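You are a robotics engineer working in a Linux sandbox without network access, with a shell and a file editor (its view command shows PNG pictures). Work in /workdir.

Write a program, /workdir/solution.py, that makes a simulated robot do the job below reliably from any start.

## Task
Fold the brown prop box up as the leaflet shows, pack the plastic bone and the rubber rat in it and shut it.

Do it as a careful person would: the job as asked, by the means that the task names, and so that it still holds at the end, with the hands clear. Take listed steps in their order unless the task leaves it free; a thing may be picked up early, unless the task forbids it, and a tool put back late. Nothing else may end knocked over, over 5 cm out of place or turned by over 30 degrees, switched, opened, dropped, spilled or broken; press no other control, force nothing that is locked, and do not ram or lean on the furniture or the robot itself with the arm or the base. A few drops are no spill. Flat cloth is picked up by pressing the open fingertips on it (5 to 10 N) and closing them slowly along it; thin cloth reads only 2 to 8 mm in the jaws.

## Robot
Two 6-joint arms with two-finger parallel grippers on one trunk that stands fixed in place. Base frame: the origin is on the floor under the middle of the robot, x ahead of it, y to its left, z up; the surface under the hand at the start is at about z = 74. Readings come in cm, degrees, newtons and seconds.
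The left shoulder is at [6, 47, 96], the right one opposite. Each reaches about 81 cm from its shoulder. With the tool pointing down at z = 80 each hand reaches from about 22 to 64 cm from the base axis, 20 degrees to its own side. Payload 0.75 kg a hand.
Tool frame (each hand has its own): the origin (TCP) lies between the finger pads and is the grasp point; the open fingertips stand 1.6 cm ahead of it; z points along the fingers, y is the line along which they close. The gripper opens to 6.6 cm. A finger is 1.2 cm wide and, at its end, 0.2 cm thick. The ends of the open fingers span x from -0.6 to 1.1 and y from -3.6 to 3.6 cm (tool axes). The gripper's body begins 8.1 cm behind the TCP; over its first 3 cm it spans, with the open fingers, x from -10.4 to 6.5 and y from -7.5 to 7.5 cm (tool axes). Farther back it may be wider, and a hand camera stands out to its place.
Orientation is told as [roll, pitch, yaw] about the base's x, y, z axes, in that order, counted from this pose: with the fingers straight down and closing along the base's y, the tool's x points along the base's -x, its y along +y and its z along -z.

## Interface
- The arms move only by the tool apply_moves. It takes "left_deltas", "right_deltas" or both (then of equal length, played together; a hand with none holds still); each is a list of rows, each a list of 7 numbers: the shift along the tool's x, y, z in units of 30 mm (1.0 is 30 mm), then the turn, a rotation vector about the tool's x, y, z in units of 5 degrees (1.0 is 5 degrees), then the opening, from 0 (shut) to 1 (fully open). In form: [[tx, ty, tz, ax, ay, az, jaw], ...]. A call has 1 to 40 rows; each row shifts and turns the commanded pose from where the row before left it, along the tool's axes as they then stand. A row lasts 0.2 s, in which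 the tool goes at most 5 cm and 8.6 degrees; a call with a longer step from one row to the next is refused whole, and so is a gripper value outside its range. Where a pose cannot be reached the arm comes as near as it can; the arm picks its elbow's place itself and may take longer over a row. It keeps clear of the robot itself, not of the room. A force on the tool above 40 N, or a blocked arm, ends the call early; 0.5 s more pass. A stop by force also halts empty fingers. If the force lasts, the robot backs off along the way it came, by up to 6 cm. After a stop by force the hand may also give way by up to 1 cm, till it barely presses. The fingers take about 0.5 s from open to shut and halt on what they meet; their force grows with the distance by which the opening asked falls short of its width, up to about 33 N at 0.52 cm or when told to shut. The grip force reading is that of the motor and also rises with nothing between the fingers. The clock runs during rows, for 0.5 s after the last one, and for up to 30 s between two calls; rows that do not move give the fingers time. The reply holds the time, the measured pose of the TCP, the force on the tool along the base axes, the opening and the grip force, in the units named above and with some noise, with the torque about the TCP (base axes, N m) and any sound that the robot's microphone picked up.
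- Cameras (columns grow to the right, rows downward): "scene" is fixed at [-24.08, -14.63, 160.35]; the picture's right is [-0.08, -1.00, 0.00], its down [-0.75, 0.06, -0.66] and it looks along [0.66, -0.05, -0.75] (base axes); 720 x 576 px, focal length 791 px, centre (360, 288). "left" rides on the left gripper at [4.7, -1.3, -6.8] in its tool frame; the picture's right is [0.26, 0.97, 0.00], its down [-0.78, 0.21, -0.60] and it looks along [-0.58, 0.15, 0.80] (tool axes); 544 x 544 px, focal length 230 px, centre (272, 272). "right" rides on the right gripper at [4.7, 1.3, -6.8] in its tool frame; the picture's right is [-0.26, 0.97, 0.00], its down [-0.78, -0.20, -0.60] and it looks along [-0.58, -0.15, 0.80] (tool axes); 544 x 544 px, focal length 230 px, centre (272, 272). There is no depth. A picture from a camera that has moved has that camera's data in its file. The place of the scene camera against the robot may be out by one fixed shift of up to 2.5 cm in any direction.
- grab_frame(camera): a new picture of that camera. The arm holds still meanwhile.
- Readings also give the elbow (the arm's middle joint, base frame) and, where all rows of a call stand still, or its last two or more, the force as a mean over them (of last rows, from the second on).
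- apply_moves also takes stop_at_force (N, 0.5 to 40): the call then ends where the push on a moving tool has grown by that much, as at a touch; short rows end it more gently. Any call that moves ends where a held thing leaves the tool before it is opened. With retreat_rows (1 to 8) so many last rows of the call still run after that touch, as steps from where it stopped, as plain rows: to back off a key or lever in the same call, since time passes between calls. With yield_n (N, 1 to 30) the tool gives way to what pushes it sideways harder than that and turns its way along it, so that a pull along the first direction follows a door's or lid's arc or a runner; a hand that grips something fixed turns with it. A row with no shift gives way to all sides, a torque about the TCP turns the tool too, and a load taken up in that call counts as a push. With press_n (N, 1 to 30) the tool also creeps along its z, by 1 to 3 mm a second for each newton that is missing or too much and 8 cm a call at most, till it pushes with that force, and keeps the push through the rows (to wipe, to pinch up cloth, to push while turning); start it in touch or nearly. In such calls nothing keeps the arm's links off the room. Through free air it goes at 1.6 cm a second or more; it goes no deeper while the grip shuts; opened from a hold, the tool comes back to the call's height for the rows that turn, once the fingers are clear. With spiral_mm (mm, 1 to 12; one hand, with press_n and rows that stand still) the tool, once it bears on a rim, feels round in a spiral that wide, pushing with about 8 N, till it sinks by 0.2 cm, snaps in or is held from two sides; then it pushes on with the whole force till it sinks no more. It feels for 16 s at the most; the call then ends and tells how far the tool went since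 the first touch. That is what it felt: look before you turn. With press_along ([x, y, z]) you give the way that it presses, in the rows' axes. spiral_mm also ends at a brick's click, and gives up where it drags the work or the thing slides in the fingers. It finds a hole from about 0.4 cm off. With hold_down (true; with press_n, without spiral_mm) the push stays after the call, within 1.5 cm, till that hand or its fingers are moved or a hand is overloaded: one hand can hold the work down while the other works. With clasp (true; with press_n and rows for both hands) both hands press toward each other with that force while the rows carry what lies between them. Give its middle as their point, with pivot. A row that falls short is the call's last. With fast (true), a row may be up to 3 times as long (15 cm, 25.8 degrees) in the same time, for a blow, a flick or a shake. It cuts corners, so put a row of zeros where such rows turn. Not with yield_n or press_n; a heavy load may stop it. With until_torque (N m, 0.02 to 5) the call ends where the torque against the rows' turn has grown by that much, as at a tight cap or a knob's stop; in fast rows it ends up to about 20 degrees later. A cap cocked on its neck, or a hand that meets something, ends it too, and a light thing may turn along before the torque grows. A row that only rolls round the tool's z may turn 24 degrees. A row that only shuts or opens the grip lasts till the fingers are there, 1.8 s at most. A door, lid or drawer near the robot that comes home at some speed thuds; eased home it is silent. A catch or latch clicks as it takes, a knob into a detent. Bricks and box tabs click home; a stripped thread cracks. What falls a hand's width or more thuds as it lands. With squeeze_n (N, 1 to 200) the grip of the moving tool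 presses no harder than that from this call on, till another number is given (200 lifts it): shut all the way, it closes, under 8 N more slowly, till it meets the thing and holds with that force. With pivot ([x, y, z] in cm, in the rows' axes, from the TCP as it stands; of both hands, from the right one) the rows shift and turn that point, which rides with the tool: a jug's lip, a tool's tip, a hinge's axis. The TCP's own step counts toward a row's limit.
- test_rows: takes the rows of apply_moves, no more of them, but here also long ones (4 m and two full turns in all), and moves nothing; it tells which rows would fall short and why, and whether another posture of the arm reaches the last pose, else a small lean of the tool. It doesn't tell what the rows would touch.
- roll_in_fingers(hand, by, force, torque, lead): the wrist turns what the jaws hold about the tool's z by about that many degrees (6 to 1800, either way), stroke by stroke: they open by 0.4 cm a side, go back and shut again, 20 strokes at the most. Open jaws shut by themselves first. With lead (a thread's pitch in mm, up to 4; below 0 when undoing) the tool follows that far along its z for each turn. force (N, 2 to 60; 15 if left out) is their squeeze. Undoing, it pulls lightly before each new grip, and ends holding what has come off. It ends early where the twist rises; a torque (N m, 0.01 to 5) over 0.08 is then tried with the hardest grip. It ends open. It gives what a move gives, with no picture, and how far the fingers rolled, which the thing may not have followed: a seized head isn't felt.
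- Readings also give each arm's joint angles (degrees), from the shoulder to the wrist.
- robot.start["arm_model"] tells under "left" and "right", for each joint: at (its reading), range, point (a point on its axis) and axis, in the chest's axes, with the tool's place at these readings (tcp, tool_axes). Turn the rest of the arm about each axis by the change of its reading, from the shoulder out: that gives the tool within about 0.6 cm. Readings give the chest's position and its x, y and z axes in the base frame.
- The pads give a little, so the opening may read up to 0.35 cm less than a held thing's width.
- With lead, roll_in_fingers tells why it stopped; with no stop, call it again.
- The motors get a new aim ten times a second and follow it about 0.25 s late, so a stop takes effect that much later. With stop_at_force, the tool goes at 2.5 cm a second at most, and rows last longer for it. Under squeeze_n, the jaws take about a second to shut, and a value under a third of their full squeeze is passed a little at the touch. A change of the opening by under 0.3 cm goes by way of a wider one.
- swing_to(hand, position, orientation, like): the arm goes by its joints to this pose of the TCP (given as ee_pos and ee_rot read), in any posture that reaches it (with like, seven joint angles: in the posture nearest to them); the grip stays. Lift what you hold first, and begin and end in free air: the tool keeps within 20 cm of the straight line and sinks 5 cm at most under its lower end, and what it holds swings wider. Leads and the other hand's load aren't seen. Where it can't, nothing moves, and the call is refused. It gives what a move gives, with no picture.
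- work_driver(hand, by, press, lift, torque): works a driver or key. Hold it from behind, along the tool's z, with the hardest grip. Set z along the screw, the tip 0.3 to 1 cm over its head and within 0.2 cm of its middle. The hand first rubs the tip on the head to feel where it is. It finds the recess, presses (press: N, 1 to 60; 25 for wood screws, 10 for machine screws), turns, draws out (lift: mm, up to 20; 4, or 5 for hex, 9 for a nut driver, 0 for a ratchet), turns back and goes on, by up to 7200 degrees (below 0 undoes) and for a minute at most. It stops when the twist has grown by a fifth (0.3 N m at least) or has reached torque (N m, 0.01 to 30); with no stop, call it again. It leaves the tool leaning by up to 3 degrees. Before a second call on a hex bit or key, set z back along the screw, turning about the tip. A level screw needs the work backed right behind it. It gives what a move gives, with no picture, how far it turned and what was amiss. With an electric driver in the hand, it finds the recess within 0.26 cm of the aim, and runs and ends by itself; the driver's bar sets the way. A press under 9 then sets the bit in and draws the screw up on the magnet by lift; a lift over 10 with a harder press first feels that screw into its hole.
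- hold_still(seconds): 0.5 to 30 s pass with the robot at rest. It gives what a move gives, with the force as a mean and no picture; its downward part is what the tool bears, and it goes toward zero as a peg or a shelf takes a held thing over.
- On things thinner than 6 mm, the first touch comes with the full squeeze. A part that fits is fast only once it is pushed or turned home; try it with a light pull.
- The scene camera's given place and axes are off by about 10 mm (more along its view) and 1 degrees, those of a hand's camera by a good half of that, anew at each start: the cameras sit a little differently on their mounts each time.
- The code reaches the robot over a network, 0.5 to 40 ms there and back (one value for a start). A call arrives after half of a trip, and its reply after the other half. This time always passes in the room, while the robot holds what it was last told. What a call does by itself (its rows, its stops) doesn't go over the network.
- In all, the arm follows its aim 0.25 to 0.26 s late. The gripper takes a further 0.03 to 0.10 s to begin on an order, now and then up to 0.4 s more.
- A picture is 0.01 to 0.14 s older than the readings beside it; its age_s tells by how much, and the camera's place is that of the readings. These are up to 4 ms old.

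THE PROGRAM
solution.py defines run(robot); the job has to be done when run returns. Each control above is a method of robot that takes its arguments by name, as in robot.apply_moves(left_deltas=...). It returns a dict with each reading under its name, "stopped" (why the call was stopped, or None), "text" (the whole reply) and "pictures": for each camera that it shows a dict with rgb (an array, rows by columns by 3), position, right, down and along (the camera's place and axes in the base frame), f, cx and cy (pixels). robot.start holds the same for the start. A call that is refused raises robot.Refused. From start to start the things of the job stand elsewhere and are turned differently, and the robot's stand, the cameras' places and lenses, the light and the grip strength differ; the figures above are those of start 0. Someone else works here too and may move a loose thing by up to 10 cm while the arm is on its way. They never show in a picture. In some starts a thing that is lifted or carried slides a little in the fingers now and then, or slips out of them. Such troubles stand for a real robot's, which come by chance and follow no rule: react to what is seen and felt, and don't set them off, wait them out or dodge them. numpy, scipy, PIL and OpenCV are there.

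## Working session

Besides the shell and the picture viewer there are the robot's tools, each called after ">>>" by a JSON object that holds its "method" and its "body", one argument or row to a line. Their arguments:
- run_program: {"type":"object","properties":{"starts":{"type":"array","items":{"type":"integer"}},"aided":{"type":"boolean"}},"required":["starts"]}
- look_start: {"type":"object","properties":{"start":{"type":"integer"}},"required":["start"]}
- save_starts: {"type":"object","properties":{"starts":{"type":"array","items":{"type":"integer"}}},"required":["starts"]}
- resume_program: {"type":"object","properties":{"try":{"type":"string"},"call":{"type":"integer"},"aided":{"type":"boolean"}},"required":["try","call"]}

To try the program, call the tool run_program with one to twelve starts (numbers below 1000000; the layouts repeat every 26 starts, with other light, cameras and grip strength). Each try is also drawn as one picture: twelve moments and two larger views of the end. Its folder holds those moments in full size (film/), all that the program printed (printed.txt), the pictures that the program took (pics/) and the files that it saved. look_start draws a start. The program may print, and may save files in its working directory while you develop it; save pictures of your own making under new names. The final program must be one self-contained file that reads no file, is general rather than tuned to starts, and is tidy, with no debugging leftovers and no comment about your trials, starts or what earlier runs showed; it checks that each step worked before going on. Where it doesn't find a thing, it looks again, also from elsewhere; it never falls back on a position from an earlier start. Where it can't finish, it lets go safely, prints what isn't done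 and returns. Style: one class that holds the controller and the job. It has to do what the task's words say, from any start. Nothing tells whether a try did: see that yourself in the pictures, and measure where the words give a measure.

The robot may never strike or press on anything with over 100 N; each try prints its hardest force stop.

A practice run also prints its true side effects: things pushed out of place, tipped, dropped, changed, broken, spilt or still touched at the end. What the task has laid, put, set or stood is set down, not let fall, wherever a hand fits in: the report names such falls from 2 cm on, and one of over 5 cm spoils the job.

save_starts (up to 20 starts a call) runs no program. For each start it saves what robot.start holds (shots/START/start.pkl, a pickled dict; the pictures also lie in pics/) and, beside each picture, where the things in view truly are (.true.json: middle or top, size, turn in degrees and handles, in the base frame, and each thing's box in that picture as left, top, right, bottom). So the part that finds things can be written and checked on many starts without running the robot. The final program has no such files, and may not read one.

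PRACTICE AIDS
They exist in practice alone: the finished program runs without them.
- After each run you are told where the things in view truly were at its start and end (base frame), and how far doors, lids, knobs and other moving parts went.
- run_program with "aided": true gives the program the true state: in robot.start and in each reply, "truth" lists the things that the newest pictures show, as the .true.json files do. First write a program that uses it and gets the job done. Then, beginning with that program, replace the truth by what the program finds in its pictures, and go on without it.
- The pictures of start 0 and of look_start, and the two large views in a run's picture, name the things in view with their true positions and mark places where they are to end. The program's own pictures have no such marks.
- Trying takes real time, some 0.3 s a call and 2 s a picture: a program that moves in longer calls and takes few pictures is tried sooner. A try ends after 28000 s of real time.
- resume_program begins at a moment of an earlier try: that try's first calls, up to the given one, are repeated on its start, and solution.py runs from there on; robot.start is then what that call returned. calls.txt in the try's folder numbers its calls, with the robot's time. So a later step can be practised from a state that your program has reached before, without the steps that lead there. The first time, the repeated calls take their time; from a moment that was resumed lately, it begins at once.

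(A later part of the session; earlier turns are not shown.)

>>> {"method": "run_program", "body": {
  "starts": [0],
  "aided": true
}}

```text
start 0: the program ran to its end; ended at 7 s after 11 calls; force stops 0; side effects: none; picture: runs/003_start0/film.png
truly, at the start (base frame, cm): brown prop box middle [36.4, -23.6, 74.1], turned 136.0 degrees; plastic bone middle [29.9, 1.7, 75.2], turned 1.0 degrees; brown prop box inside top [36.3, -23.8, 74.3], turned 136.0 degrees; rubber rat middle [51.1, -3.4, 75.3], turned 125.0 degrees; brown prop box right front ear middle [36.7, -8.2, 74.1], turned to -0.0 degrees (shut 90.0, open 0.0); brown prop box left back ear middle [36.4, -39.0, 74.1], turned to 0.0 degrees (shut 90.0, open 0.0); brown prop box inner wall middle [48.0, -11.7, 74.1], turned to 0.0 degrees (shut 90.0, open 0.0); brown prop box wall top middle [46.1, -13.7, 74.1], turned to -0.0 degrees (shut 90.0, open 0.0); brown prop box left side middle [44.1, -31.0, 74.1], turned to 0.0 degrees (shut 90.0, open 0.0); brown prop box right side middle [28.8, -16.3, 74.1], turned to 0.0 degrees (shut 90.0, open 0.0); brown prop box front wall middle [44.2, -15.7, 74.1], turned to -0.0 degrees (shut 90.0, open 0.0); leaflet middle [61.3, -42.4, 87.3], turned -144.0 degrees; brown prop box back wall middle [28.7, -31.6, 74.1], turned to -0.0 degrees (shut 90.0, open 0.0); brown prop box left lid wing middle [28.0, -46.2, 74.1], turned to 0.0 degrees (shut 90.0, open 0.0); brown prop box lid middle [21.3, -39.3, 74.1], turned to 0.0 degrees (shut 90.0, open 0.0); brown prop box left front ear middle [51.9, -22.9, 74.1], turned to -0.0 degrees (shut 90.0, open 0.0)
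truly, at the end (base frame, cm): brown prop box middle [36.4, -23.6, 74.1], turned 136.0 degrees; plastic bone middle [29.9, 1.7, 75.2], turned 1.0 degrees; brown prop box inside top [36.3, -23.8, 74.3], turned 136.0 degrees; rubber rat middle [51.1, -3.4, 75.3], turned 125.0 degrees; brown prop box left side middle [44.1, -31.0, 74.1], turned to 0.0 degrees (shut 90.0, open 0.0); brown prop box left front ear middle [51.9, -22.9, 74.1], turned to -0.0 degrees (shut 90.0, open 0.0); leaflet middle [61.3, -42.4, 87.3], turned -144.0 degrees; brown prop box left back ear middle [36.4, -39.0, 74.1], turned to 0.0 degrees (shut 90.0, open 0.0); brown prop box front wall middle [44.2, -15.7, 74.1], turned to -0.0 degrees (shut 90.0, open 0.0); brown prop box right front ear middle [36.7, -8.2, 74.1], turned to -0.0 degrees (shut 90.0, open 0.0); brown prop box wall top middle [46.1, -13.7, 74.1], turned to -0.0 degrees (shut 90.0, open 0.0); brown prop box back wall middle [28.7, -31.6, 74.1], turned to -0.0 degrees (shut 90.0, open 0.0); brown prop box inner wall middle [48.0, -11.7, 74.1], turned to 0.0 degrees (shut 90.0, open 0.0); brown prop box right side middle [28.8, -16.3, 74.1], turned to 0.0 degrees (shut 90.0, open 0.0); brown prop box left lid wing middle [28.0, -46.2, 74.1], turned to 0.0 degrees (shut 90.0, open 0.0); brown prop box right back ear middle [21.1, -24.2, 74.1], turned to 0.0 degrees (shut 90.0, open 0.0)
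truly, parts that move: brown prop box right front ear turns from 90 (shut) to 0 (open) degrees: -0 at the start, -0 to -0 on the way, -0 at the end; brown prop box left back ear turns from 90 (shut) to 0 (open) degrees: 0 at the start, 0 to 0 on the way, 0 at the end; brown prop box inner wall turns from 90 (shut) to 0 (open) degrees: 0 at the start, 0 to 0 on the way, 0 at the end; brown prop box wall top turns from 90 (shut) to 0 (open) degrees: -0 at the start, -0 to -0 on the way, -0 at the end; brown prop box left side turns from 90 (shut) to 0 (open) degrees: 0 at the start, 0 to 0 on the way, 0 at the end; brown prop box right side turns from 90 (shut) to 0 (open) degrees: 0 at the start, 0 to 0 on the way, 0 at the end; brown prop box front wall turns from 90 (shut) to 0 (open) degrees: -0 at the start, -0 to -0 on the way, -0 at the end; brown prop box back wall turns from 90 (shut) to 0 (open) degrees: -0 at the start, -0 to -0 on the way, -0 at the end
me': 'rubber rat', 'centre': [51.1, -3.4, 75.3], 'size': [11.1, 4.6, 2.7], 'yaw': 125.0, 'tilt': 0, 'foot_top_z': [73.9, 76.6]}, {'name': 'brown prop box left side', 'centre': [44.1, -31.0, 74.1], 'moves': 'turns', 'axis': [-0.7, -0.72, 0.0], 'pivot': [42.3, -29.3, 74.1], 'now': 0.0, 'shut_open': [90.0, 0.0]}, {'name': 'brown prop box left front ear', 'centre': [51.9, -22.9, 74.1], 'handles': [[52.8, -20.6, 74.1]], 'moves': 'turns', 'axis': [0.72, -0.7, 0.0], 'pivot': [49.9, -25.1, 74.1], 'now': -0.0, 'shut_open': [90.0, 0.0]}, {'name': 'leaflet', 'centre': [61.3, -42.4, 87.3], 'size': [42.0, 19.3, 26.5], 'yaw': -144.0, 'tilt': 0, 'foot_top_z': [74.0, 100.5]}, {'name': 'brown prop box left back ear', 'centre': [36.4, -39.0, 74.1], 'handles': [[34.2, -39.8, 74.1]], 'moves': 'turns', 'axis': [-0.72, 0.7, 0.0], 'pivot':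 [38.3, -37.1, 74.1], 'now': 0.0, 'shut_open': [90.0, 0.0]}, {'name': 'brown prop box front wall', 'centre': [44.2, -15.7, 74.1], 'moves': 'turns', 'axis': [0.72, -0.7, 0.0], 'pivot': [42.5, -17.4, 74.1], 'now': -0.0, 'shut_open': [90.0, 0.0]}, {'name': 'brown prop box right front ear', 'centre': [36.7, -8.2, 74.1], 'handles': [[38.5, -6.9, 74.1]], 'moves': 'turns', 'axis': [0.72, -0.7, 0.0], 'pivot': [34.6, -10.2, 74.1], 'now': -0.0, 'shut_open': [90.0, 0.0]}, {'name': 'brown prop box wall top', 'centre': [46.1, -13.7, 74.1], 'moves': 'turns', 'axis': [0.72, -0.7, 0.0], 'pivot': [45.9, -13.9, 74.1], 'now': -0.0, 'shut_open': [90.0, 0.0]}, {'name': 'brown prop box back wall', 'centre': [28.7, -31.6, 74.1], 'moves': 'turns', 'axis': [-0.72, 0.7, 0.0], 'pivot': [30.4, -29.9, 74.1], 'now': -0.0, 'shut_open': [90.0, 0.0]}, {'name': 'brown prop box inner wall', 'centre': [48.0, -11.7, 74.1], 'handles': [[49.2, -10.5, 74.1]], 'moves': 'turns', 'axis': [0.72, -0.7, 0.0], 'pivot': [46.4, -13.4, 74.1], 'now': 0.0, 'shut_open': [90.0, 0.0]}, {'name': 'brown prop box right side', 'centre': [28.8, -16.3, 74.1], 'moves': 'turns', 'axis': [0.7, 0.72, 0.0], 'pivot': [30.6, -18.0, 74.1], 'now': 0.0, 'shut_open': [90.0, 0.0]}, {'name': 'brown prop box left lid wing', 'centre': [28.0, -46.2, 74.1], 'handles': [[28.2, -47.9, 74.1]], 'moves': 'turns', 'axis': [-0.7, -0.72, 0.0], 'pivot': [26.9, -44.6, 74.1], 'now': 0.0, 'shut_open': [90.0, 0.0]}, {'name': 'brown prop box right back ear', 'centre': [21.1, -24.2, 74.1], 'handles': [[20.0, -26.0, 74.1]], 'moves': 'turns', 'axis': [-0.72, 0.7, 0.0], 'pivot': [23.0, -22.2, 74.1], 'now': 0.0, 'shut_open': [90.0, 0.0]}]
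```

```bash
cd /workdir; ls -R runs/003_start0; cut -c1-700 runs/003_start0/printed.txt; cat runs/003_start0/calls.txt | cut -c1-200
```

```text
runs/003_start0:
calls.txt
film
film.png
pics
printed.txt
solution.py

runs/003_start0/film:
00_0s.png
01_0s.png
02_5s.png
03_5s.png
04_5s.png
05_5s.png
06_7s.png
07_7s.png
08_7s.png
09_7s.png
10_7s.png
11_7s.png

runs/003_start0/pics:
000_left.json
000_left.png
000_right.json
000_right.png
000_scene.json
000_scene.png
002_right.json
002_right.png
004_right.json
004_right.png
010_right.json
010_right.png
011_scene.json
011_scene.png
/workdir/runs/003_start0 ['.link', 'solution.py', 'printed.txt', 'pics'] ['Refused', 'start']
dict_keys(['stopped', 'text', 'clock', 'left_ee_pos', 'left_ee_rot', 'left_force', 'left_torque', 'left_grip_width', 'left_grip_force', 'left_joint angles', 'left_elbow', 'right_ee_pos', 'right_ee_rot', 'right_force', 'right_torque', 'right_grip_width', 'right_grip_force', 'right_joint angles', 'right_elbow', 'chest position', 'chest axes', 'truth', 'pictures', 'arm_model'])
['brown prop box', 'plastic bone', 'brown prop box inside', 'rubber rat', 'brown prop box right front ear', 'brown prop box left back ear', 'brown prop box inner wall', 'brown prop box wall top', 'brown prop box left side', 'brown prop box right side', 'brown prop box front wall', 'leaflet', 'brown prop box back wall', 'brown prop box left lid wing', 'brown prop box lid', 'brown prop box left front ear']
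want [ 40. -30. 100.] [  0. -20. -40.] got [39.78, -30.12, 100.32] [0.3, -20.1, -40.2] [-2.2, -3.3, 3.4] None [] 1.3
clock: 2.2
left_ee_pos: [35.15, 4.21, 96.75]
left_ee_rot: [0.8, 0.4, -0.1]
left_force: [-3.2, 5.6, -2.4]
left_torque: [-0.22, -0.06, 0.0]
left_grip_width: 6.59
left_grip_force: 0.0
left_joint angles: [55.7, 34.9, 0.0, 55.9, -0.1, 90.0, 55.6]
left_elbow: [18.41, 28.8, 117.21]
right_ee_pos: [39.78, -30.12, 100.32]
right_ee_rot: [0.3, -20.1, -40.2]
right_force: [-2.2, -3.3, 3.4]
right_torque: [-0.17, 0.35, -0.16]
right_grip_width: 6.59
right_grip_force: 0.0
right_joint angles: [36.7, 0.6, 0.0, 102.5, -20.4, 72.8, 82.2]
right_elbow: [10.99, -43.19, 125.92]
right joints allow a turn about the tool's z of: [90.0, -250.0]
chest position: [0.01, 0.0, 96.01]
chest axes: [[1.0, 0.0, 0.0], [0.0, 1.0, 0.0], [0.0, 0.0, 1.0]]
dict_keys(['stopped', 'text', 'clock', 'left_ee_pos', 'left_ee_rot', 'left_force', 'left_torque', 'left_grip_width', 'left_grip_force', 'left_joint angles', 'left_elbow', 'right_ee_pos', 'right_ee_rot', 'right_force', 'right_torque', 'right_grip_width', 'right_grip_force', 'right_joint angles', 'right_elbow', "right joints allow a turn about the tool's z of", 'chest position', 'chest axes', 'truth', 'pictures'])
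0.8458251953125
taken
want [ 46. -30.  95.] [  0. -20. -50.] got [45.56, -29.94, 95.16] [-0.3, -20.1, -49.7] [-10.7, -5.7, -1.4] None [] 0.89
want [ 46. -30.  95.] [  0. -20. -50.] got [45.63, -29.97, 95.09] [-0.3, -20.1, -49.8] [-10.1, -5.5, -0.2] None [] 0.48
want [ 46. -30.  95.] [  0. -20. -50.] got [45.65, -29.97, 95.1] [-0.2, -20.1, -49.9] [-10.1, -5.6, 0.5] None [] 0.46
want [ 46. -30.  95.] [  0. -20. -50.] got [45.73, -29.95, 95.1] [-0.1, -20.1, -49.9] [-7.4, -3.0, 1.3] None [] 1.03
want [ 46. -30.  95.] [  0. -20. -50.] got [45.74, -29.94, 95.1] [-0.1, -20.1, -49.9] [-6.1, -2.8, 1.4] None [] 0.46
{'stopped': None, 'text': 'right hand would fall short: row 1 (row 1: joint 5 at its end (1 is at the shoulder); short by 63.1 cm and 0.0 degrees; no clear posture reaches the last pose from here)', 'right hand would fall short': 'row 1 (row 1: joint 5 at its end (1 is at the shoulder); short by 63.1 cm and 0.0 degrees; no clear posture reaches the last pose from here)', 'truth': [{'name': 'brown prop box', 'centre': [36.4, -23.6, 74.1], 'size': [16.3, 17.3, 0.3], 'yaw': 136.0, 'tilt': 0, 'foot_top_z': [74.0, 74.3]}, {'name': 'plastic bone', 'centre': [29.9, 1.7, 75.2], 'size': [12.4, 4.0, 2.4], 'yaw': 1.0, 'tilt': 0, 'foot_top_z': [74.0, 76.4]}, {'name': 'brown prop box inside', 'top': [36.
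[{'name': 'brown prop box', 'centre': [36.4, -23.6, 74.1], 'size': [16.3, 17.3, 0.3], 'yaw': 136.0, 'tilt': 0, 'foot_top_z': [74.0, 74.3]}, {'name': 'plastic bone', 'centre': [29.9, 1.7, 75.2], 'size': [12.4, 4.0, 2.4], 'yaw': 1.0, 'tilt': 0, 'foot_top_z': [74.0, 76.4]}, {'name': 'brown prop box inside', 'top': [36.3, -23.8, 74.3], 'size': [13.6, 13.6], 'yaw': 136.0}, {'name': 'rubber rat', 'centre': [51.1, -3.4, 75.3], 'size': [11.1, 4.6, 2.7], 'yaw': 125.0, 'tilt': 0, 'foot_top_z': [73.9, 76.6]}, {'name': 'brown prop box left side', 'centre': [44.1, -31.0, 74.1], 'moves': 'turns', 'axis': [-0.7, -0.72, 0.0], 'pivot': [42.3, -29.3, 74.1], 'now': 0.0, 'shut_open': [90.0, 0.0]}, {'name': 'bro
1 2.2 s apply_moves
2 2.2 s grab_frame
3 3.6 s apply_moves
4 3.6 s grab_frame
5 4.4 s apply_moves
6 5.1 s apply_moves
7 6.2 s apply_moves
8 7.0 s apply_moves
9 7.0 s grab_frame
10 7.1 s grab_frame
11 7.1 s test_rows
```

```bash
cd /workdir; cat > leaf.py <<'E'
import cv2, numpy as np
# register the leaflet over all scene pictures and average
ref=cv2.imread('shots/21/pics/000_scene.png')
ref=cv2.imread('shots/1/pics/000_scene.png')
src=np.float32([[537,120],[735,300],[581,450],[443,262]])
im=cv2.imread('shots/10/pics/000_scene.png')
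src=np.float32([[513,56],[709,205],[572,343],[428,189]])
W,H=1680,1188
dst=np.float32([[0,0],[W,0],[W,H],[0,H]])
H0=cv2.getPerspectiveTransform(src,dst)
T=cv2.warpPerspective(im,H0,(W,H),flags=cv2.INTER_CUBIC)
sift=cv2.SIFT_create()
Ts=cv2.resize(T,None,fx=.4,fy=.4,interpolation=cv2.INTER_AREA)
k0,d0=sift.detectAndCompute(Ts,None)
acc=np.zeros((H,W,3));w=np.zeros((H,W,1))
for i in range(26):
    im=cv2.imread(f'shots/{i}/pics/000_scene.png')
    i2=cv2.resize(im,None,fx=2,fy=2,interpolation=cv2.INTER_CUBIC)
    k,d=sift.detectAndCompute(i2,None)
    m=[a for a,b in cv2.BFMatcher().knnMatch(d0,d,k=2) if a.distance<.8*b.distance]
    Hm,inl=cv2.findHomography(np.float32([k[a.trainIdx].pt for a in m]),np.float32([k0[a.queryIdx].pt for a in m])/.4,cv2.RANSAC,5)
    if Hm is None or inl.sum()<25: continue
    A=cv2.warpPerspective(i2,Hm,(W,H),flags=cv2.INTER_CUBIC).astype(float)
    M=(cv2.GaussianBlur(A,(0,0),25).mean(2)>0.6*np.median(A))[...,None]*(A.sum(2,keepdims=True)>0)
    A*=200/np.percentile(A.reshape(-1,3),75,axis=0)
    acc+=A*M;w+=M
    print(i,inl.sum(),end='; ')
o=(acc/np.maximum(w,1)).clip(0,255)
o=(o+1.5*(o-cv2.GaussianBlur(o,(0,0),4))).clip(0,255)
cv2.imwrite('v/leaf.png',o.astype(np.uint8))
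E
python3 leaf.py
```

```text
0 102; 1 195; 2 175; 3 158; 4 81; 5 144; 6 111; 7 131; 8 43; 9 135; 10 1000; 11 83; 12 144; 13 127; 14 147; 15 105; 16 129; 17 117; 18 233; 19 149; 20 168; 21 146; 22 176; 23 203; 24 95; 25 187; 
```

View /workdir/v/leaf.png

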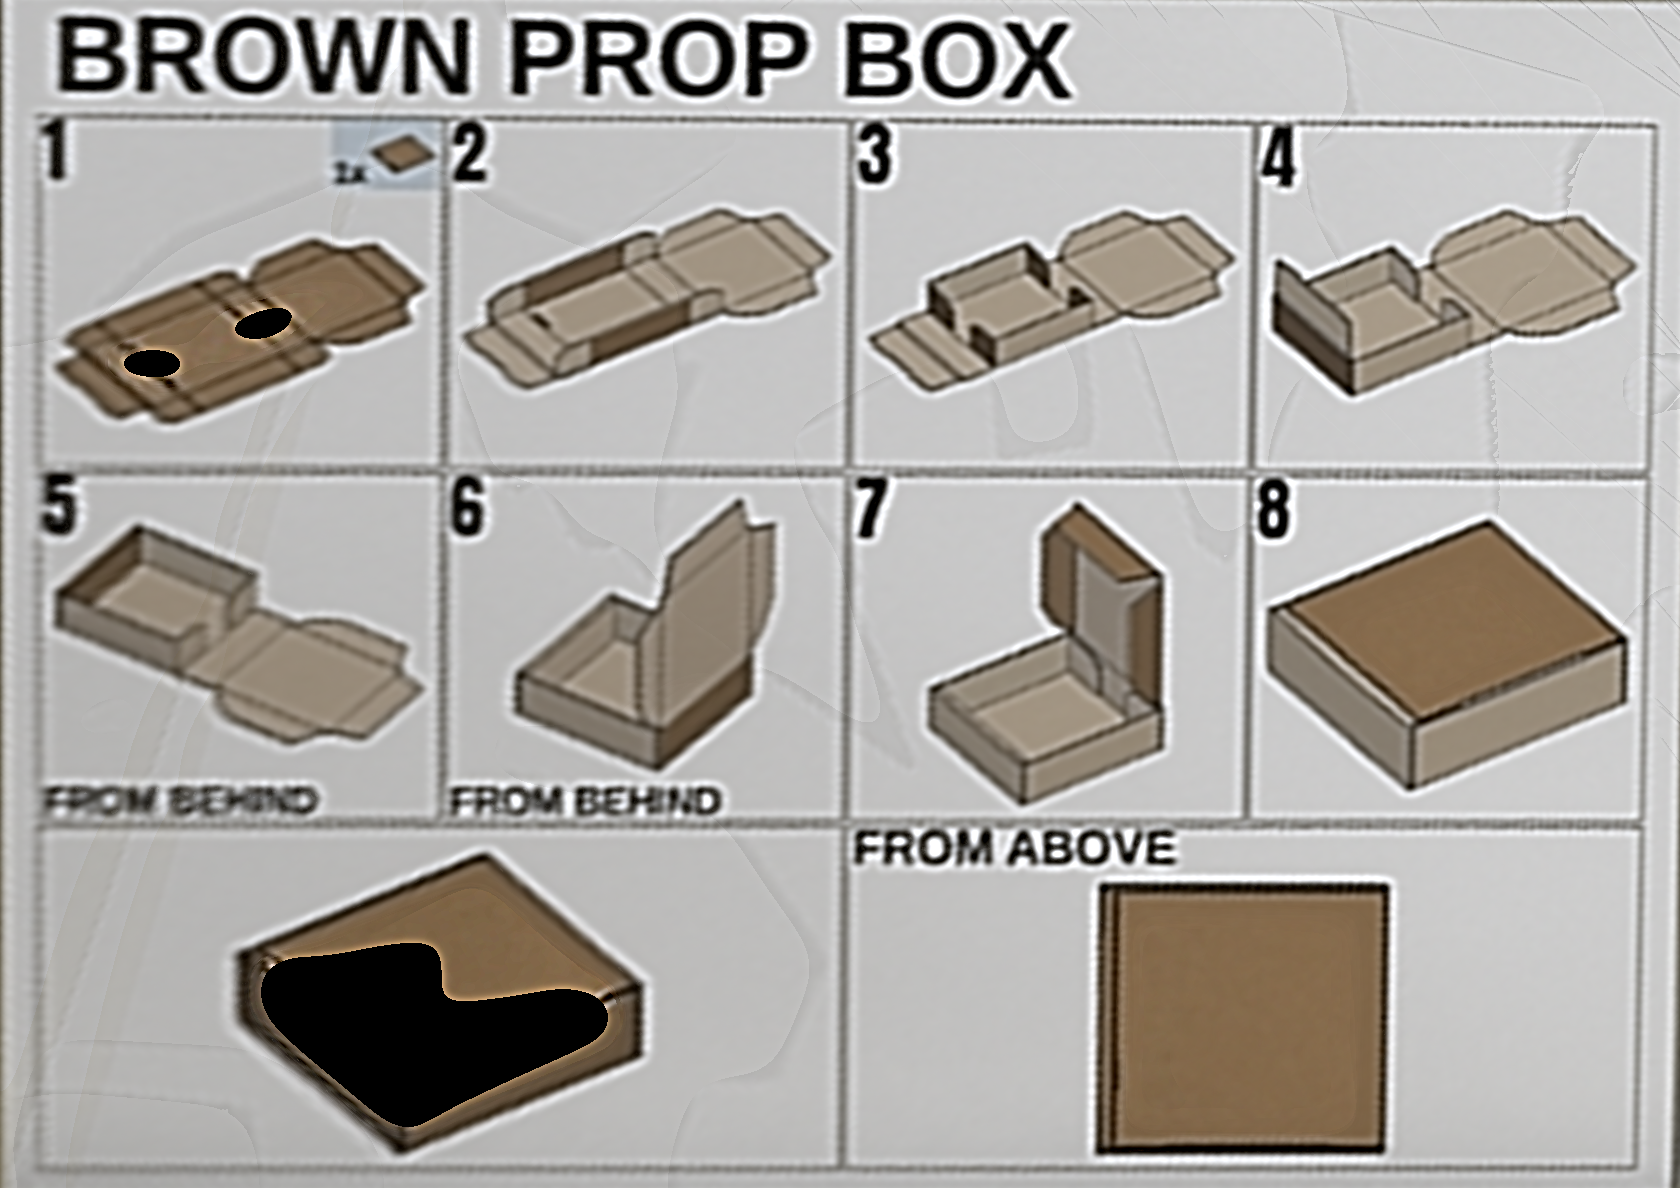

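View /workdir/runs/003_start0/pics/010_right.png

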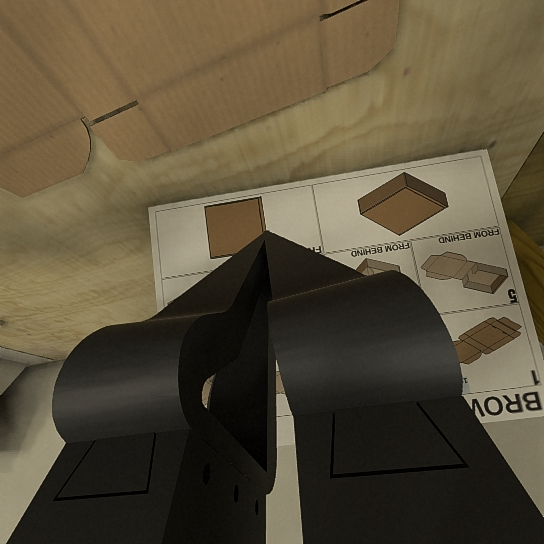

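```bash
cd /workdir; cat > outline.py <<'E'
import cv2, numpy as np, json, pickle
S=20; X0,Y0=-16,-37; W,H=32*S,60*S
def frame(i):
    T={}
    for c in ['scene','left','right']:
        for t in json.load(open(f'/workdir/shots/{i}/pics/000_{c}.true.json'))['things']: T[t['name']]=t
    b=T['brown prop box']; a=np.radians(b['yaw']+180)
    return np.array(b['centre'][:2]),a
def rect(i):
    o,a=frame(i); p=pickle.load(open(f'shots/{i}/start.pkl','rb'))['pictures']['scene']
    K=np.array([[p['f'],0,p['cx']-.5],[0,p['f'],p['cy']-.5],[0,0,1]]); Rc=np.array([p['right'],p['down'],p['along']])
    ex=np.array([np.cos(a),np.sin(a),0]);ey=np.array([-np.sin(a),np.cos(a),0])
    org=np.array([*o,74.3])+ex*X0+ey*(Y0+60)
    Hm=K@Rc@np.array([ex/S,-ey/S,org-p['position']]).T
    return p['rgb'],Hm
def feat(A):
    A=A.astype(np.float32)+5
    f=np.log(A[...,0]/A[...,1]); f-=np.median(f)*0
    return f
def warp(im,Hm): return cv2.warpPerspective(im,Hm,(W,H),flags=cv2.INTER_CUBIC|cv2.WARP_INVERSE_MAP)
good=[4,5,9,11,15,16,20,22,23,3,6,21,12]
im,Hm=rect(16); ref=cv2.GaussianBlur(feat(warp(im,Hm)),(0,0),4)
acc=0;Hs=[]
for i in good:
    im,Hm=rect(i); M=np.eye(3,dtype=np.float32)
    f=feat(warp(im,Hm))
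    for sg in (16,4):
        cc,M=cv2.findTransformECC(cv2.GaussianBlur(ref,(0,0),sg),cv2.GaussianBlur(f,(0,0),sg),M,cv2.MOTION_HOMOGRAPHY,(3,60,1e-5),None,5)
    A=warp(im,Hm@M).astype(float); A*=np.array([190,145,105])/np.median(A[300:600,200:440].reshape(-1,3),0)
    acc=acc+A/len(good); Hs.append(M); print(i,round(cc,3),end='; ')
Mm=np.mean(Hs,0)
out=cv2.warpPerspective(acc,Mm,(W,H),flags=cv2.INTER_CUBIC)
np.save('v/blank.npy',out)
o=((out-130)*1.8+130).clip(0,255).astype(np.uint8)[...,::-1].copy()
o=cv2.resize(o,None,fx=1.5,fy=1.5,interpolation=cv2.INTER_CUBIC)
for x in range(-15,16): cv2.line(o,(int((x-X0)*30),0),(int((x-X0)*30),10 if x%5 else 25),(255,0,0),1)
cv2.imwrite('v/blank.png',o)
E
python3 outline.py
```

```text
4 0.965; 5 0.945; 9 0.968; 11 0.972; 15 0.972; 16 0.999; 20 0.936; 22 0.951; 23 0.97; 3 0.933; 6 0.952; 21 0.958; 12 0.925; 
```

View /workdir/v/blank.png

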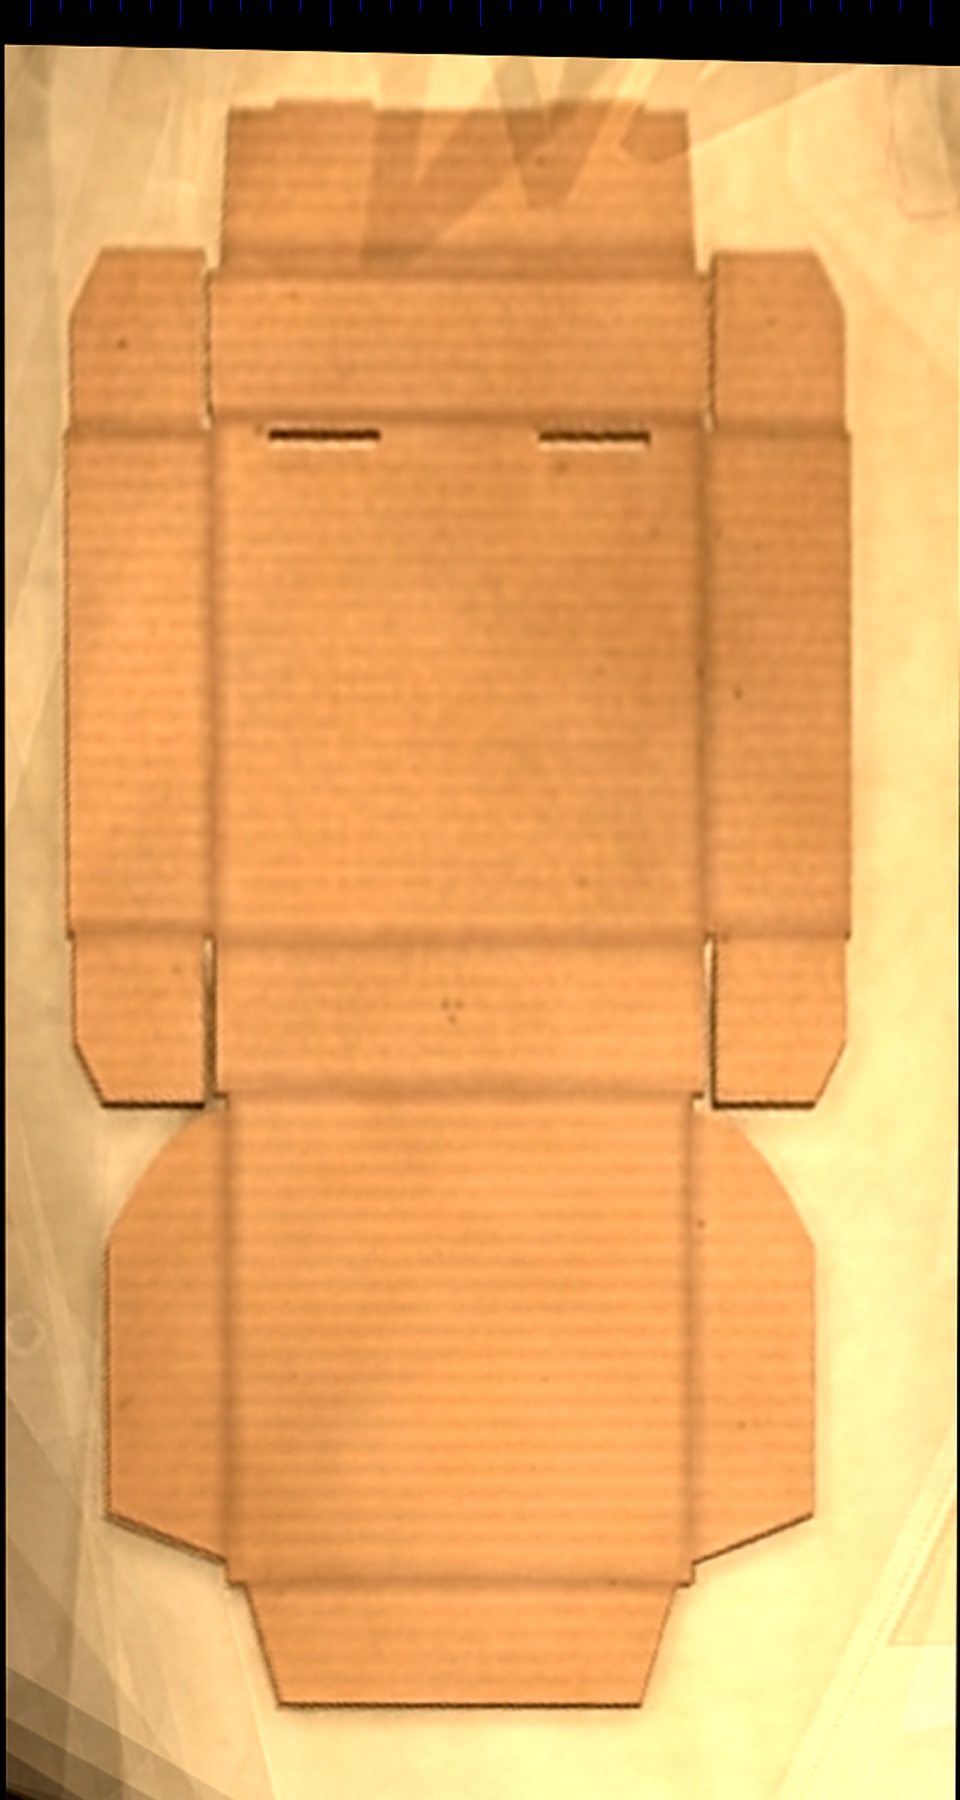

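```bash
cd /workdir; mkdir -p dev; cat > dev/lib0.py <<'E'
import numpy as np, pickle, time, cv2
from scipy.spatial.transform import Rotation as Rot
np.set_printoptions(precision=2,suppress=True,linewidth=170)
R0=np.diag([-1.,1,-1])
def rot(rpy): return Rot.from_euler('xyz',rpy,degrees=True).as_matrix()@R0
def rpy(R): return Rot.from_matrix(R@R0).as_euler('xyz',degrees=True)
def RV(v): return Rot.from_rotvec(np.radians(v)).as_matrix()
def VR(R): return np.degrees(Rot.from_matrix(R).as_rotvec())
def A(*a): return np.array(a,float)
class Bot:
    def __init__(s,robot):
        s.r=robot; s.last=robot.start; s.log=[]; s.T={}
        s.cmd={h:s.meas(h) for h in ('left','right')}
        s.jaw={h:min(1,s.last[h+'_grip_width']/6.59) for h in ('left','right')}
        s.note(robot.start)
    def note(s,r):
        for t in r.get('truth',[]): s.T[t['name'].replace('brown prop box ','')]=t
    def meas(s,h): return np.array(s.last[h+'_ee_pos']),rot(s.last[h+'_ee_rot'])
    def rows(s,h,wps,jaw,step,rstep):
        p0,Ra=s.cmd[h]; rows=[]
        for p,R in wps:
            p=np.array(p,float); rv=VR(Ra.T@R)
            n=int(max(1,np.ceil(np.linalg.norm(p-p0)/step-1e-6),np.ceil(np.linalg.norm(rv)/rstep-1e-6)))
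            for i in range(n):
                rows.append([float(x) for x in list(Ra.T@(p-p0)/n/3)+list(rv/n/5)+[jaw]])
                Ra=Ra@RV(rv/n)
            p0=p;Ra=R
        s.cmd[h]=(p0,Ra)
        return rows
    def path(s,h,wps,jaw=None,step=2.5,rstep=7,quiet=False,**kw):
        if jaw is not None: s.jaw[h]=jaw
        rows=s.rows(h,wps,s.jaw[h],step,rstep)
        for i in range(0,len(rows),40):
            r=s.r.apply_moves(**{h+'_deltas':rows[i:i+40]},**kw); s.last=r; s.note(r)
            if r['stopped']: break
        p,R=s.meas(h)
        extra=[l for l in r['text'].split('\n') if l.split(':')[0].replace('left_','').replace('right_','') not in ('clock','ee_pos','ee_rot','force','torque','grip_width','grip_force','joint angles','elbow','chest position','chest axes') and 'allow a turn' not in l]
        if not quiet or extra: print(f"{r['clock']:.1f}",h[0],'cmd',s.cmd[h][0],'err',p-s.cmd[h][0],VR(R@s.cmd[h][1].T).round(1),'F',r[h+'_force'],extra or '')
        if r['stopped']: s.cmd[h]=(p,s.cmd[h][1])
        return r
    def go(s,h,p,R=None,**kw): return s.path(h,[(p,s.cmd[h][1] if R is None else R)],**kw)
    def pic(s,cam,tag=''):
        r=s.r.grab_frame(camera=cam); s.note(r)
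        s.log.append(dict(tag=tag,cam=cam,pic=r['pictures'][cam],read={k:v for k,v in s.last.items() if k not in('pictures','text','truth')},truth=dict(s.T),cmd=dict(s.cmd)))
        return r['pictures'][cam]
    def save(s): pickle.dump(s.log,open('log.pkl','wb'))
    def frame(s):
        b=s.T['brown prop box']; return A(*b['centre'][:2],74),RV([0,0,b['yaw']+180])
E
cat > dev/e1.py <<'E'
def run(robot):
    b=Bot(robot); o,F=b.frame()
    rng=np.random.default_rng(1)
    park={'left':A(30,32,102),'right':A(30,-40,102)}
    for h,oth in (('left','right'),('right','left')):
        b.go(oth,park[oth],rot([0,0,0]))
        sg=1 if h=='left' else -1
        for k in range(22):
            yaw=-sg*45+rng.uniform(-70,70)
            tilt=rng.uniform(0,40); az=np.radians(-sg*90+rng.uniform(-90,90))
            R=RV(tilt*A(np.sin(az),-np.cos(az),0))@rot([0,0,yaw])
            look=R@A(-.4,0,.9)
            hgt=rng.uniform(7,16)
            tgt=o+F@A(rng.uniform(-6,2),rng.uniform(-12,8),0)
            p=tgt-look/abs(look[2])*hgt*.6; p[2]=74+hgt
            b.go(h,p,R,jaw=[1,1,0.5,0][k%4]); b.pic(h)
        b.go(h,park[h],rot([0,0,0]))
    b.save()
E
cat dev/lib0.py dev/e1.py > solution.py
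```

```text
(no output)
```

>>> {"method": "run_program", "body": {
  "starts": [5,15],
  "aided": true
}}

```text
start 5: the program ran to its end; ended at 122 s after 92 calls; force stops 0; side effects: none; picture: runs/004_start5/film.png
truly, at the start (base frame, cm): brown prop box middle [38.4, -9.1, 74.1], turned 166.0 degrees; plastic bone middle [41.1, 16.5, 75.2], turned 2.0 degrees; brown prop box inside top [38.3, -9.2, 74.3], turned 166.0 degrees; rubber rat middle [59.1, 7.3, 75.3], turned 78.0 degrees; brown prop box right side middle [28.0, -6.5, 74.1], turned to 0.0 degrees (shut 90.0, open 0.0); brown prop box back wall middle [35.7, -19.9, 74.1], turned to -0.0 degrees (shut 90.0, open 0.0); brown prop box right back ear middle [25.4, -17.3, 74.1], turned to 0.0 degrees (shut 90.0, open 0.0); brown prop box front wall middle [41.0, 1.7, 74.1], turned to -0.0 degrees (shut 90.0, open 0.0); brown prop box left side middle [48.7, -11.6, 74.1], turned to 0.0 degrees (shut 90.0, open 0.0); brown prop box right front ear middle [30.8, 4.4, 74.1], turned to -0.0 degrees (shut 90.0, open 0.0); brown prop box wall top middle [41.7, 4.5, 74.1], turned to -0.0 degrees (shut 90.0, open 0.0); brown prop box left back ear middle [46.0, -22.3, 74.1], turned to 0.0 degrees (shut 90.0, open 0.0); brown prop box inner wall middle [42.4, 7.1, 74.1], turned to 0.0 degrees (shut 90.0, open 0.0); brown prop box left front ear middle [51.3, -0.7, 74.1], turned to -0.0 degrees (shut 90.0, open 0.0); brown prop box lid middle [33.1, -30.1, 74.1], turned to 0.0 degrees (shut 90.0, open 0.0); brown prop box right lid wing middle [23.7, -28.1, 74.1], turned to 0.0 degrees (shut 90.0, open 0.0)
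truly, at the end (base frame, cm): brown prop box middle [38.4, -9.1, 74.1], turned 166.0 degrees; brown prop box inside top [38.3, -9.2, 74.3], turned 166.0 degrees; rubber rat middle [59.1, 7.3, 75.3], turned 78.0 degrees; brown prop box lid flap middle [30.7, -40.0, 74.1], turned to 0.0 degrees (shut 90.0, open 0.0); brown prop box lid middle [33.1, -30.1, 74.1], turned to 0.0 degrees (shut 90.0, open 0.0); brown prop box right lid wing middle [23.7, -28.1, 74.1], turned to 0.0 degrees (shut 90.0, open 0.0); brown prop box left lid wing middle [42.4, -32.8, 74.1], turned to 0.0 degrees (shut 90.0, open 0.0); brown prop box back wall middle [35.7, -19.9, 74.1], turned to -0.0 degrees (shut 90.0, open 0.0); brown prop box right back ear middle [25.4, -17.3, 74.1], turned to 0.0 degrees (shut 90.0, open 0.0); brown prop box left back ear middle [46.0, -22.3, 74.1], turned to 0.0 degrees (shut 90.0, open 0.0); brown prop box right side middle [28.0, -6.5, 74.1], turned to 0.0 degrees (shut 90.0, open 0.0); brown prop box left side middle [48.7, -11.6, 74.1], turned to 0.0 degrees (shut 90.0, open 0.0)
truly, parts that move: brown prop box right side turns from 90 (shut) to 0 (open) degrees: 0 at the start, 0 to 0 on the way, 0 at the end; brown prop box back wall turns from 90 (shut) to 0 (open) degrees: -0 at the start, -0 to -0 on the way, -0 at the end; brown prop box right back ear turns from 90 (shut) to 0 (open) degrees: 0 at the start, 0 to 0 on the way, 0 at the end; brown prop box front wall turns from 90 (shut) to 0 (open) degrees: -0 at the start, -0 to -0 on the way, -0 at the end; brown prop box left side turns from 90 (shut) to 0 (open) degrees: 0 at the start, 0 to 0 on the way, 0 at the end; brown prop box right front ear turns from 90 (shut) to 0 (open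) degrees: -0 at the start, -0 to -0 on the way, -0 at the end; brown prop box wall top turns from 90 (shut) to 0 (open) degrees: -0 at the start, -0 to -0 on the way, -0 at the end; brown prop box left back ear turns from 90 (shut) to 0 (open) degrees: 0 at the start, 0 to 0 on the way, 0 at the end
2] F [-12.8, 17.6, -2.7] 
59.6 l cmd [ 30.  32. 102.] err [2.65 8.04 4.48] [ 2.5 -6.7 -6.2] F [1.8, -0.2, -7.8] 
60.3 l cmd [ 30.  32. 102.] err [2.65 8.09 4.52] [ 2.5 -6.7 -6. ] F [3.3, -1.7, -5.8] ['left_mean force: [1.62, -1.59, -7.57]', 'right_mean force: [2.12, 0.33, 0.03]']
64.3 r cmd [ 45.33 -11.36  87.83] err [ 0.11 -0.1   0.28] [ 0.1 -0.  -0.8] F [-24.4, -15.2, -1.9] 
66.8 r cmd [ 28.31 -21.11  85.4 ] err [ 0.14  0.15 -0.17] [-0.1  0.2 -0.1] F [7.8, 11.0, -5.2] 
68.6 r cmd [ 26.66 -26.57  87.92] err [-0.01  0.21  0.02] [-0.3  0.   0.6] F [8.3, 9.0, -1.7] 
71.3 r cmd [ 34.12 -11.49  88.62] err [ 0.03 -0.24  0.33] [ 0.3 -0.4 -0.4] F [-10.4, -12.9, -1.3] 
75.2 r cmd [31.03 -2.96 88.57] err [ 0.12 -0.13  0.38] [ 0.1 -0.4  0.1] F [-8.2, -17.5, -1.1] 
77.6 r cmd [35.84 -8.55 83.78] err [0.04 0.04 0.55] [ 0.4 -0.5 -0.2] F [-6.4, -4.9, 2.2] 
80.4 r cmd [ 36.93 -16.39  84.24] err [-0.2   0.13  0.31] [ 0.1 -0.8  0.3] F [-16.7, -7.3, 1.5] 
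82.9 r cmd [ 32.51 -17.59  85.44] err [ 0.14 -0.11 -0.46] [-0.5  0.4 -0.3] F [8.8, 11.7, -3.1] 
85.1 r cmd [ 28.   -19.98  89.15] err [ 0.12  0.29 -0.25] [-0.  -0.4 -0. ] F [7.4, 12.4, -4.4] 
87.1 r cmd [ 41.77 -12.55  86.45] err [-0.3  -0.03  0.36] [ 0.3 -0.2 -0.3] F [-16.1, -12.9, -0.2] 
90.5 r cmd [ 26.27 -13.09  85.02] err [0.37 0.33 0.31] [ 0.7 -0.4  0.1] F [3.1, 6.4, 1.4] 
92.5 r cmd [36.19 -9.69 84.49] err [-0.09 -0.05  0.26] [ 0.3 -0.6  0.3] F [-11.9, -12.9, -0.2] 
96.1 r cmd [ 38.53 -23.38  83.59] err [-0.12  0.14  0.08] [ 0.3 -0.  -0. ] F [-5.3, -1.5, -0.2] 
99.9 r cmd [ 33.45 -13.58  87.97] err [ 0.11 -0.12 -0.69] [-0.3  0.6  0.5] F [13.4, 8.0, -4.0] 
101.7 r cmd [33.07 -0.84 86.14] err [ 0.15 -0.22  0.32] [ 0.2 -0.1 -0. ] F [-11.6, -18.7, -1.2] 
103.9 r cmd [ 25.07 -18.39  87.46] err [ 0.11  0.11 -0.26] [-0.6  0.2 -0.5] F [6.9, 12.3, -2.4] 
106.1 r cmd [33.96 -1.04 85.83] err [-0.36 -0.04  0.33] [ 0.  -0.5  0.5] F [-10.7, -18.5, -1.0] 
110.5 r cmd [ 42.43 -32.23  88.61] err [-0.2   0.38  0.21] [ 0.7 -0.1 -0.3] F [-17.2, -0.7, -0.3] 
114.5 r cmd [ 27.27 -14.69  86.4 ] err [ 0.13 -0.32  0.15] [ 0.6 -0.4  0. ] F [-6.6, -13.3, -1.7] 
116.0 r cmd [ 31.64 -21.08  86.86] err [-0.16  0.    0.19] [ 0.4 -0.4 -0.1] F [-11.7, -10.0, -1.1] 
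118.0 r cmd [ 23.57 -21.87  84.47] err [ 0.31  0.1  -0.18] [-0.3  0.  -0.6] F [6.0, 11.0, -3.6] 
119.7 r cmd [ 27.66 -22.58  88.96] err [-0.02 -0.06  0.05] [ 0.5 -0.4  0.1] F [-10.4, -8.4, -2.1] 
122.1 r cmd [ 30. -40. 102.] err [-0.39  0.16 -0.79] [ 0.7  1.3 -0.2] F [-0.4, 1.6, -10.5]

start 15: the program ran to its end; ended at 121 s after 92 calls; force stops 0; side effects: none; picture: runs/004_start15/film.png
truly, at the start (base frame, cm): brown prop box middle [40.5, -20.6, 74.1], turned 171.0 degrees; plastic bone middle [35.2, 7.5, 75.2], turned -18.0 degrees; brown prop box inside top [40.4, -20.7, 74.3], turned 171.0 degrees; rubber rat middle [54.8, 8.9, 75.3], turned -136.0 degrees; brown prop box right side middle [30.0, -18.8, 74.1], turned to 0.0 degrees (shut 90.0, open 0.0); brown prop box right front ear middle [31.8, -7.7, 74.1], turned to -0.0 degrees (shut 90.0, open 0.0); brown prop box front wall middle [42.3, -9.6, 74.1], turned to -0.0 degrees (shut 90.0, open 0.0); brown prop box wall top middle [42.7, -6.8, 74.1], turned to -0.0 degrees (shut 90.0, open 0.0); brown prop box right back ear middle [28.2, -29.8, 74.1], turned to 0.0 degrees (shut 90.0, open 0.0); brown prop box inner wall middle [43.2, -4.1, 74.1], turned to 0.0 degrees (shut 90.0, open 0.0); brown prop box back wall middle [38.6, -31.5, 74.1], turned to -0.0 degrees (shut 90.0, open 0.0); brown prop box left side middle [50.9, -22.3, 74.1], turned to 0.0 degrees (shut 90.0, open 0.0); brown prop box left front ear middle [52.8, -11.2, 74.1], turned to -0.0 degrees (shut 90.0, open 0.0); brown prop box left back ear middle [49.1, -33.2, 74.1], turned to 0.0 degrees (shut 90.0, open 0.0); brown prop box right lid wing middle [27.4, -40.8, 74.1], turned to 0.0 degrees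 (shut 90.0, open 0.0); brown prop box lid middle [36.9, -42.0, 74.1], turned to 0.0 degrees (shut 90.0, open 0.0)
truly, at the end (base frame, cm): brown prop box middle [40.5, -20.6, 74.1], turned 171.0 degrees; plastic bone middle [35.2, 7.5, 75.2], turned -18.0 degrees; brown prop box inside top [40.4, -20.7, 74.3], turned 171.0 degrees; rubber rat middle [54.8, 8.9, 75.3], turned -136.0 degrees; brown prop box right lid wing middle [27.4, -40.8, 74.1], turned to 0.0 degrees (shut 90.0, open 0.0); brown prop box lid middle [36.9, -42.0, 74.1], turned to 0.0 degrees (shut 90.0, open 0.0); brown prop box right back ear middle [28.2, -29.8, 74.1], turned to 0.0 degrees (shut 90.0, open 0.0); brown prop box back wall middle [38.6, -31.5, 74.1], turned to -0.0 degrees (shut 90.0, open 0.0); brown prop box lid flap middle [35.3, -52.0, 74.1], turned to 0.0 degrees (shut 90.0, open 0.0); brown prop box left lid wing middle [46.3, -43.9, 74.1], turned to 0.0 degrees (shut 90.0, open 0.0); brown prop box left back ear middle [49.1, -33.2, 74.1], turned to 0.0 degrees (shut 90.0, open 0.0); brown prop box right side middle [30.0, -18.8, 74.1], turned to 0.0 degrees (shut 90.0, open 0.0); brown prop box left side middle [50.9, -22.3, 74.1], turned to 0.0 degrees (shut 90.0, open 0.0); brown prop box right front ear middle [31.8, -7.7, 74.1], turned to -0.0 degrees (shut 90.0, open 0.0); brown prop box front wall middle [42.3, -9.6, 74.1], turned to -0.0 degrees (shut 90.0, open 0.0); brown prop box wall top middle [42.7, -6.8, 74.1], turned to -0.0 degrees (shut 90.0, open 0.0)
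truly, parts that move: brown prop box right side turns from 90 (shut) to 0 (open) degrees: 0 at the start, 0 to 0 on the way, 0 at the end; brown prop box right front ear turns from 90 (shut) to 0 (open) degrees: -0 at the start, -0 to -0 on the way, -0 at the end; brown prop box front wall turns from 90 (shut) to 0 (open) degrees: -0 at the start, -0 to -0 on the way, -0 at the end; brown prop box wall top turns from 90 (shut) to 0 (open) degrees: -0 at the start, -0 to -0 on the way, -0 at the end; brown prop box right back ear turns from 90 (shut) to 0 (open) degrees: 0 at the start, 0 to 0 on the way, 0 at the end; brown prop box inner wall turns from 90 (shut) to 0 (open) degrees: 0 at the start, 0 to 0 on the way, 0 at the end; brown prop box back wall turns from 90 (shut) to 0 (open) degrees: -0 at the start, -0 to -0 on the way, -0 at the end; brown prop box left side turns from 90 (shut) to 0 (open) degrees: 0 at the start, 0 to 0 on the way, 0 at the end
r as the arm can: row 21 (row 21: joint 5 at its end (1 is at the shoulder); short by 1.6 cm and 3.0 degrees)']
59.4 l cmd [ 30.  32. 102.] err [-16.15  13.57  13.57] [ 13.2 -19.    1.1] F [4.1, -2.7, -7.7] ['left_mean force: [4.01, -1.46, -7.18]', 'right_mean force: [1.98, 0.4, -0.15]']
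63.4 r cmd [ 46.86 -22.86  87.83] err [-0.03 -0.01  0.12] [ 0.3  0.  -0.4] F [-16.9, -6.8, -0.1] 
66.0 r cmd [ 31.14 -33.14  85.4 ] err [-0.12  0.17 -0.2 ] [ 0.2  0.6 -0.2] F [11.0, 4.9, -5.3] 
67.9 r cmd [ 29.5  -38.38  87.92] err [ 0.09  0.2  -0.08] [0.8 0.1 0.2] F [12.5, 3.2, -4.2] 
70.5 r cmd [ 35.9  -23.37  88.62] err [-0.21 -0.13  0.21] [ 0.9 -0.1 -0.5] F [-9.7, -7.8, -0.8] 
74.3 r cmd [ 32.44 -14.57  88.57] err [-0.09 -0.15  0.24] [ 0.5 -0.2  0.2] F [-6.5, -11.3, 0.2] 
76.7 r cmd [ 37.3  -20.18  83.78] err [-0.23  0.15  0.27] [ 0.3 -0.4 -0. ] F [-10.3, -6.1, 2.3] 
79.5 r cmd [ 39.39 -28.04  84.24] err [-0.19  0.25  0.25] [ 0.5 -0.4  0.4] F [-13.6, -2.6, 1.5] 
82.1 r cmd [ 35.17 -29.05  85.44] err [ 0.06  0.07 -0.3 ] [-0.2  0.8 -0.5] F [9.6, 7.6, -3.9] 
84.3 r cmd [ 30.5  -32.08  89.15] err [ 0.12  0.25 -0.15] [0.3 0.1 0.3] F [10.9, 7.2, -3.9] 
86.2 r cmd [ 43.83 -24.    86.45] err [-0.3  -0.07  0.28] [ 0.6 -0.2 -0.5] F [-12.7, -7.2, 0.1] 
89.6 r cmd [ 28.53 -24.89  85.02] err [ 0.15  0.19 -0.04] [ 0.2  0.3 -0.1] F [5.7, 6.2, -2.9] 
91.8 r cmd [ 38.28 -21.16  84.49] err [-0.21  0.09  0.29] [ 0.5 -0.1  0.4] F [-11.7, -7.0, 0.8] 
95.4 r cmd [ 41.23 -34.98  83.59] err [-0.21  0.38  0.19] [ 0.7 -0.1 -0.1] F [-12.4, 0.0, 0.7] 
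99.2 r cmd [ 35.5  -25.23  87.97] err [-0.1   0.09 -0.46] [0.2 0.8 0.3] F [13.3, 2.6, -4.6] 
101.0 r cmd [ 34.49 -12.62  86.14] err [ 0.   -0.15  0.35] [ 0.6 -0.2 -0.2] F [-9.7, -10.8, 0.5] 
103.2 r cmd [ 27.9  -30.37  87.46] err [-0.01  0.31 -0.44] [-0.2  0.4  0. ] F [8.4, 8.1, -2.1] 
105.4 r cmd [ 35.41 -12.62  85.83] err [-0.09 -0.27  0.23] [ 0.2 -0.2  0.3] F [-8.5, -10.4, 0.3] 
109.9 r cmd [ 45.54 -43.8   88.61] err [-0.12  0.45 -0.08] [ 0.9  0.2 -0.2] F [-14.5, 2.9, 0.6] 
113.9 r cmd [ 29.88 -26.64  86.4 ] err [-0.03  0.03  0.22] [ 0.8 -0.2 -0.1] F [-7.5, -9.0, -0.3] 
115.4 r cmd [ 34.69 -32.88  86.86] err [-0.14  0.2   0.13] [ 0.7 -0.4 -0. ] F [-10.7, -4.3, 0.1] 
117.2 r cmd [ 26.45 -34.05  84.47] err [ 0.23  0.24 -0.  ] [ 0.4  0.7 -0.6] F [9.9, 5.0, -4.8] 
119.0 r cmd [ 30.69 -34.58  88.96] err [-0.32  0.2   0.02] [ 0.6 -0.6  0.5] F [-10.8, -2.2, -1.2] 
120.8 r cmd [ 30. -40. 102.] err [-0.08  0.   -0.83] [ 0.6  1.2 -0. ] F [0.8, 2.2, -7.7]
```

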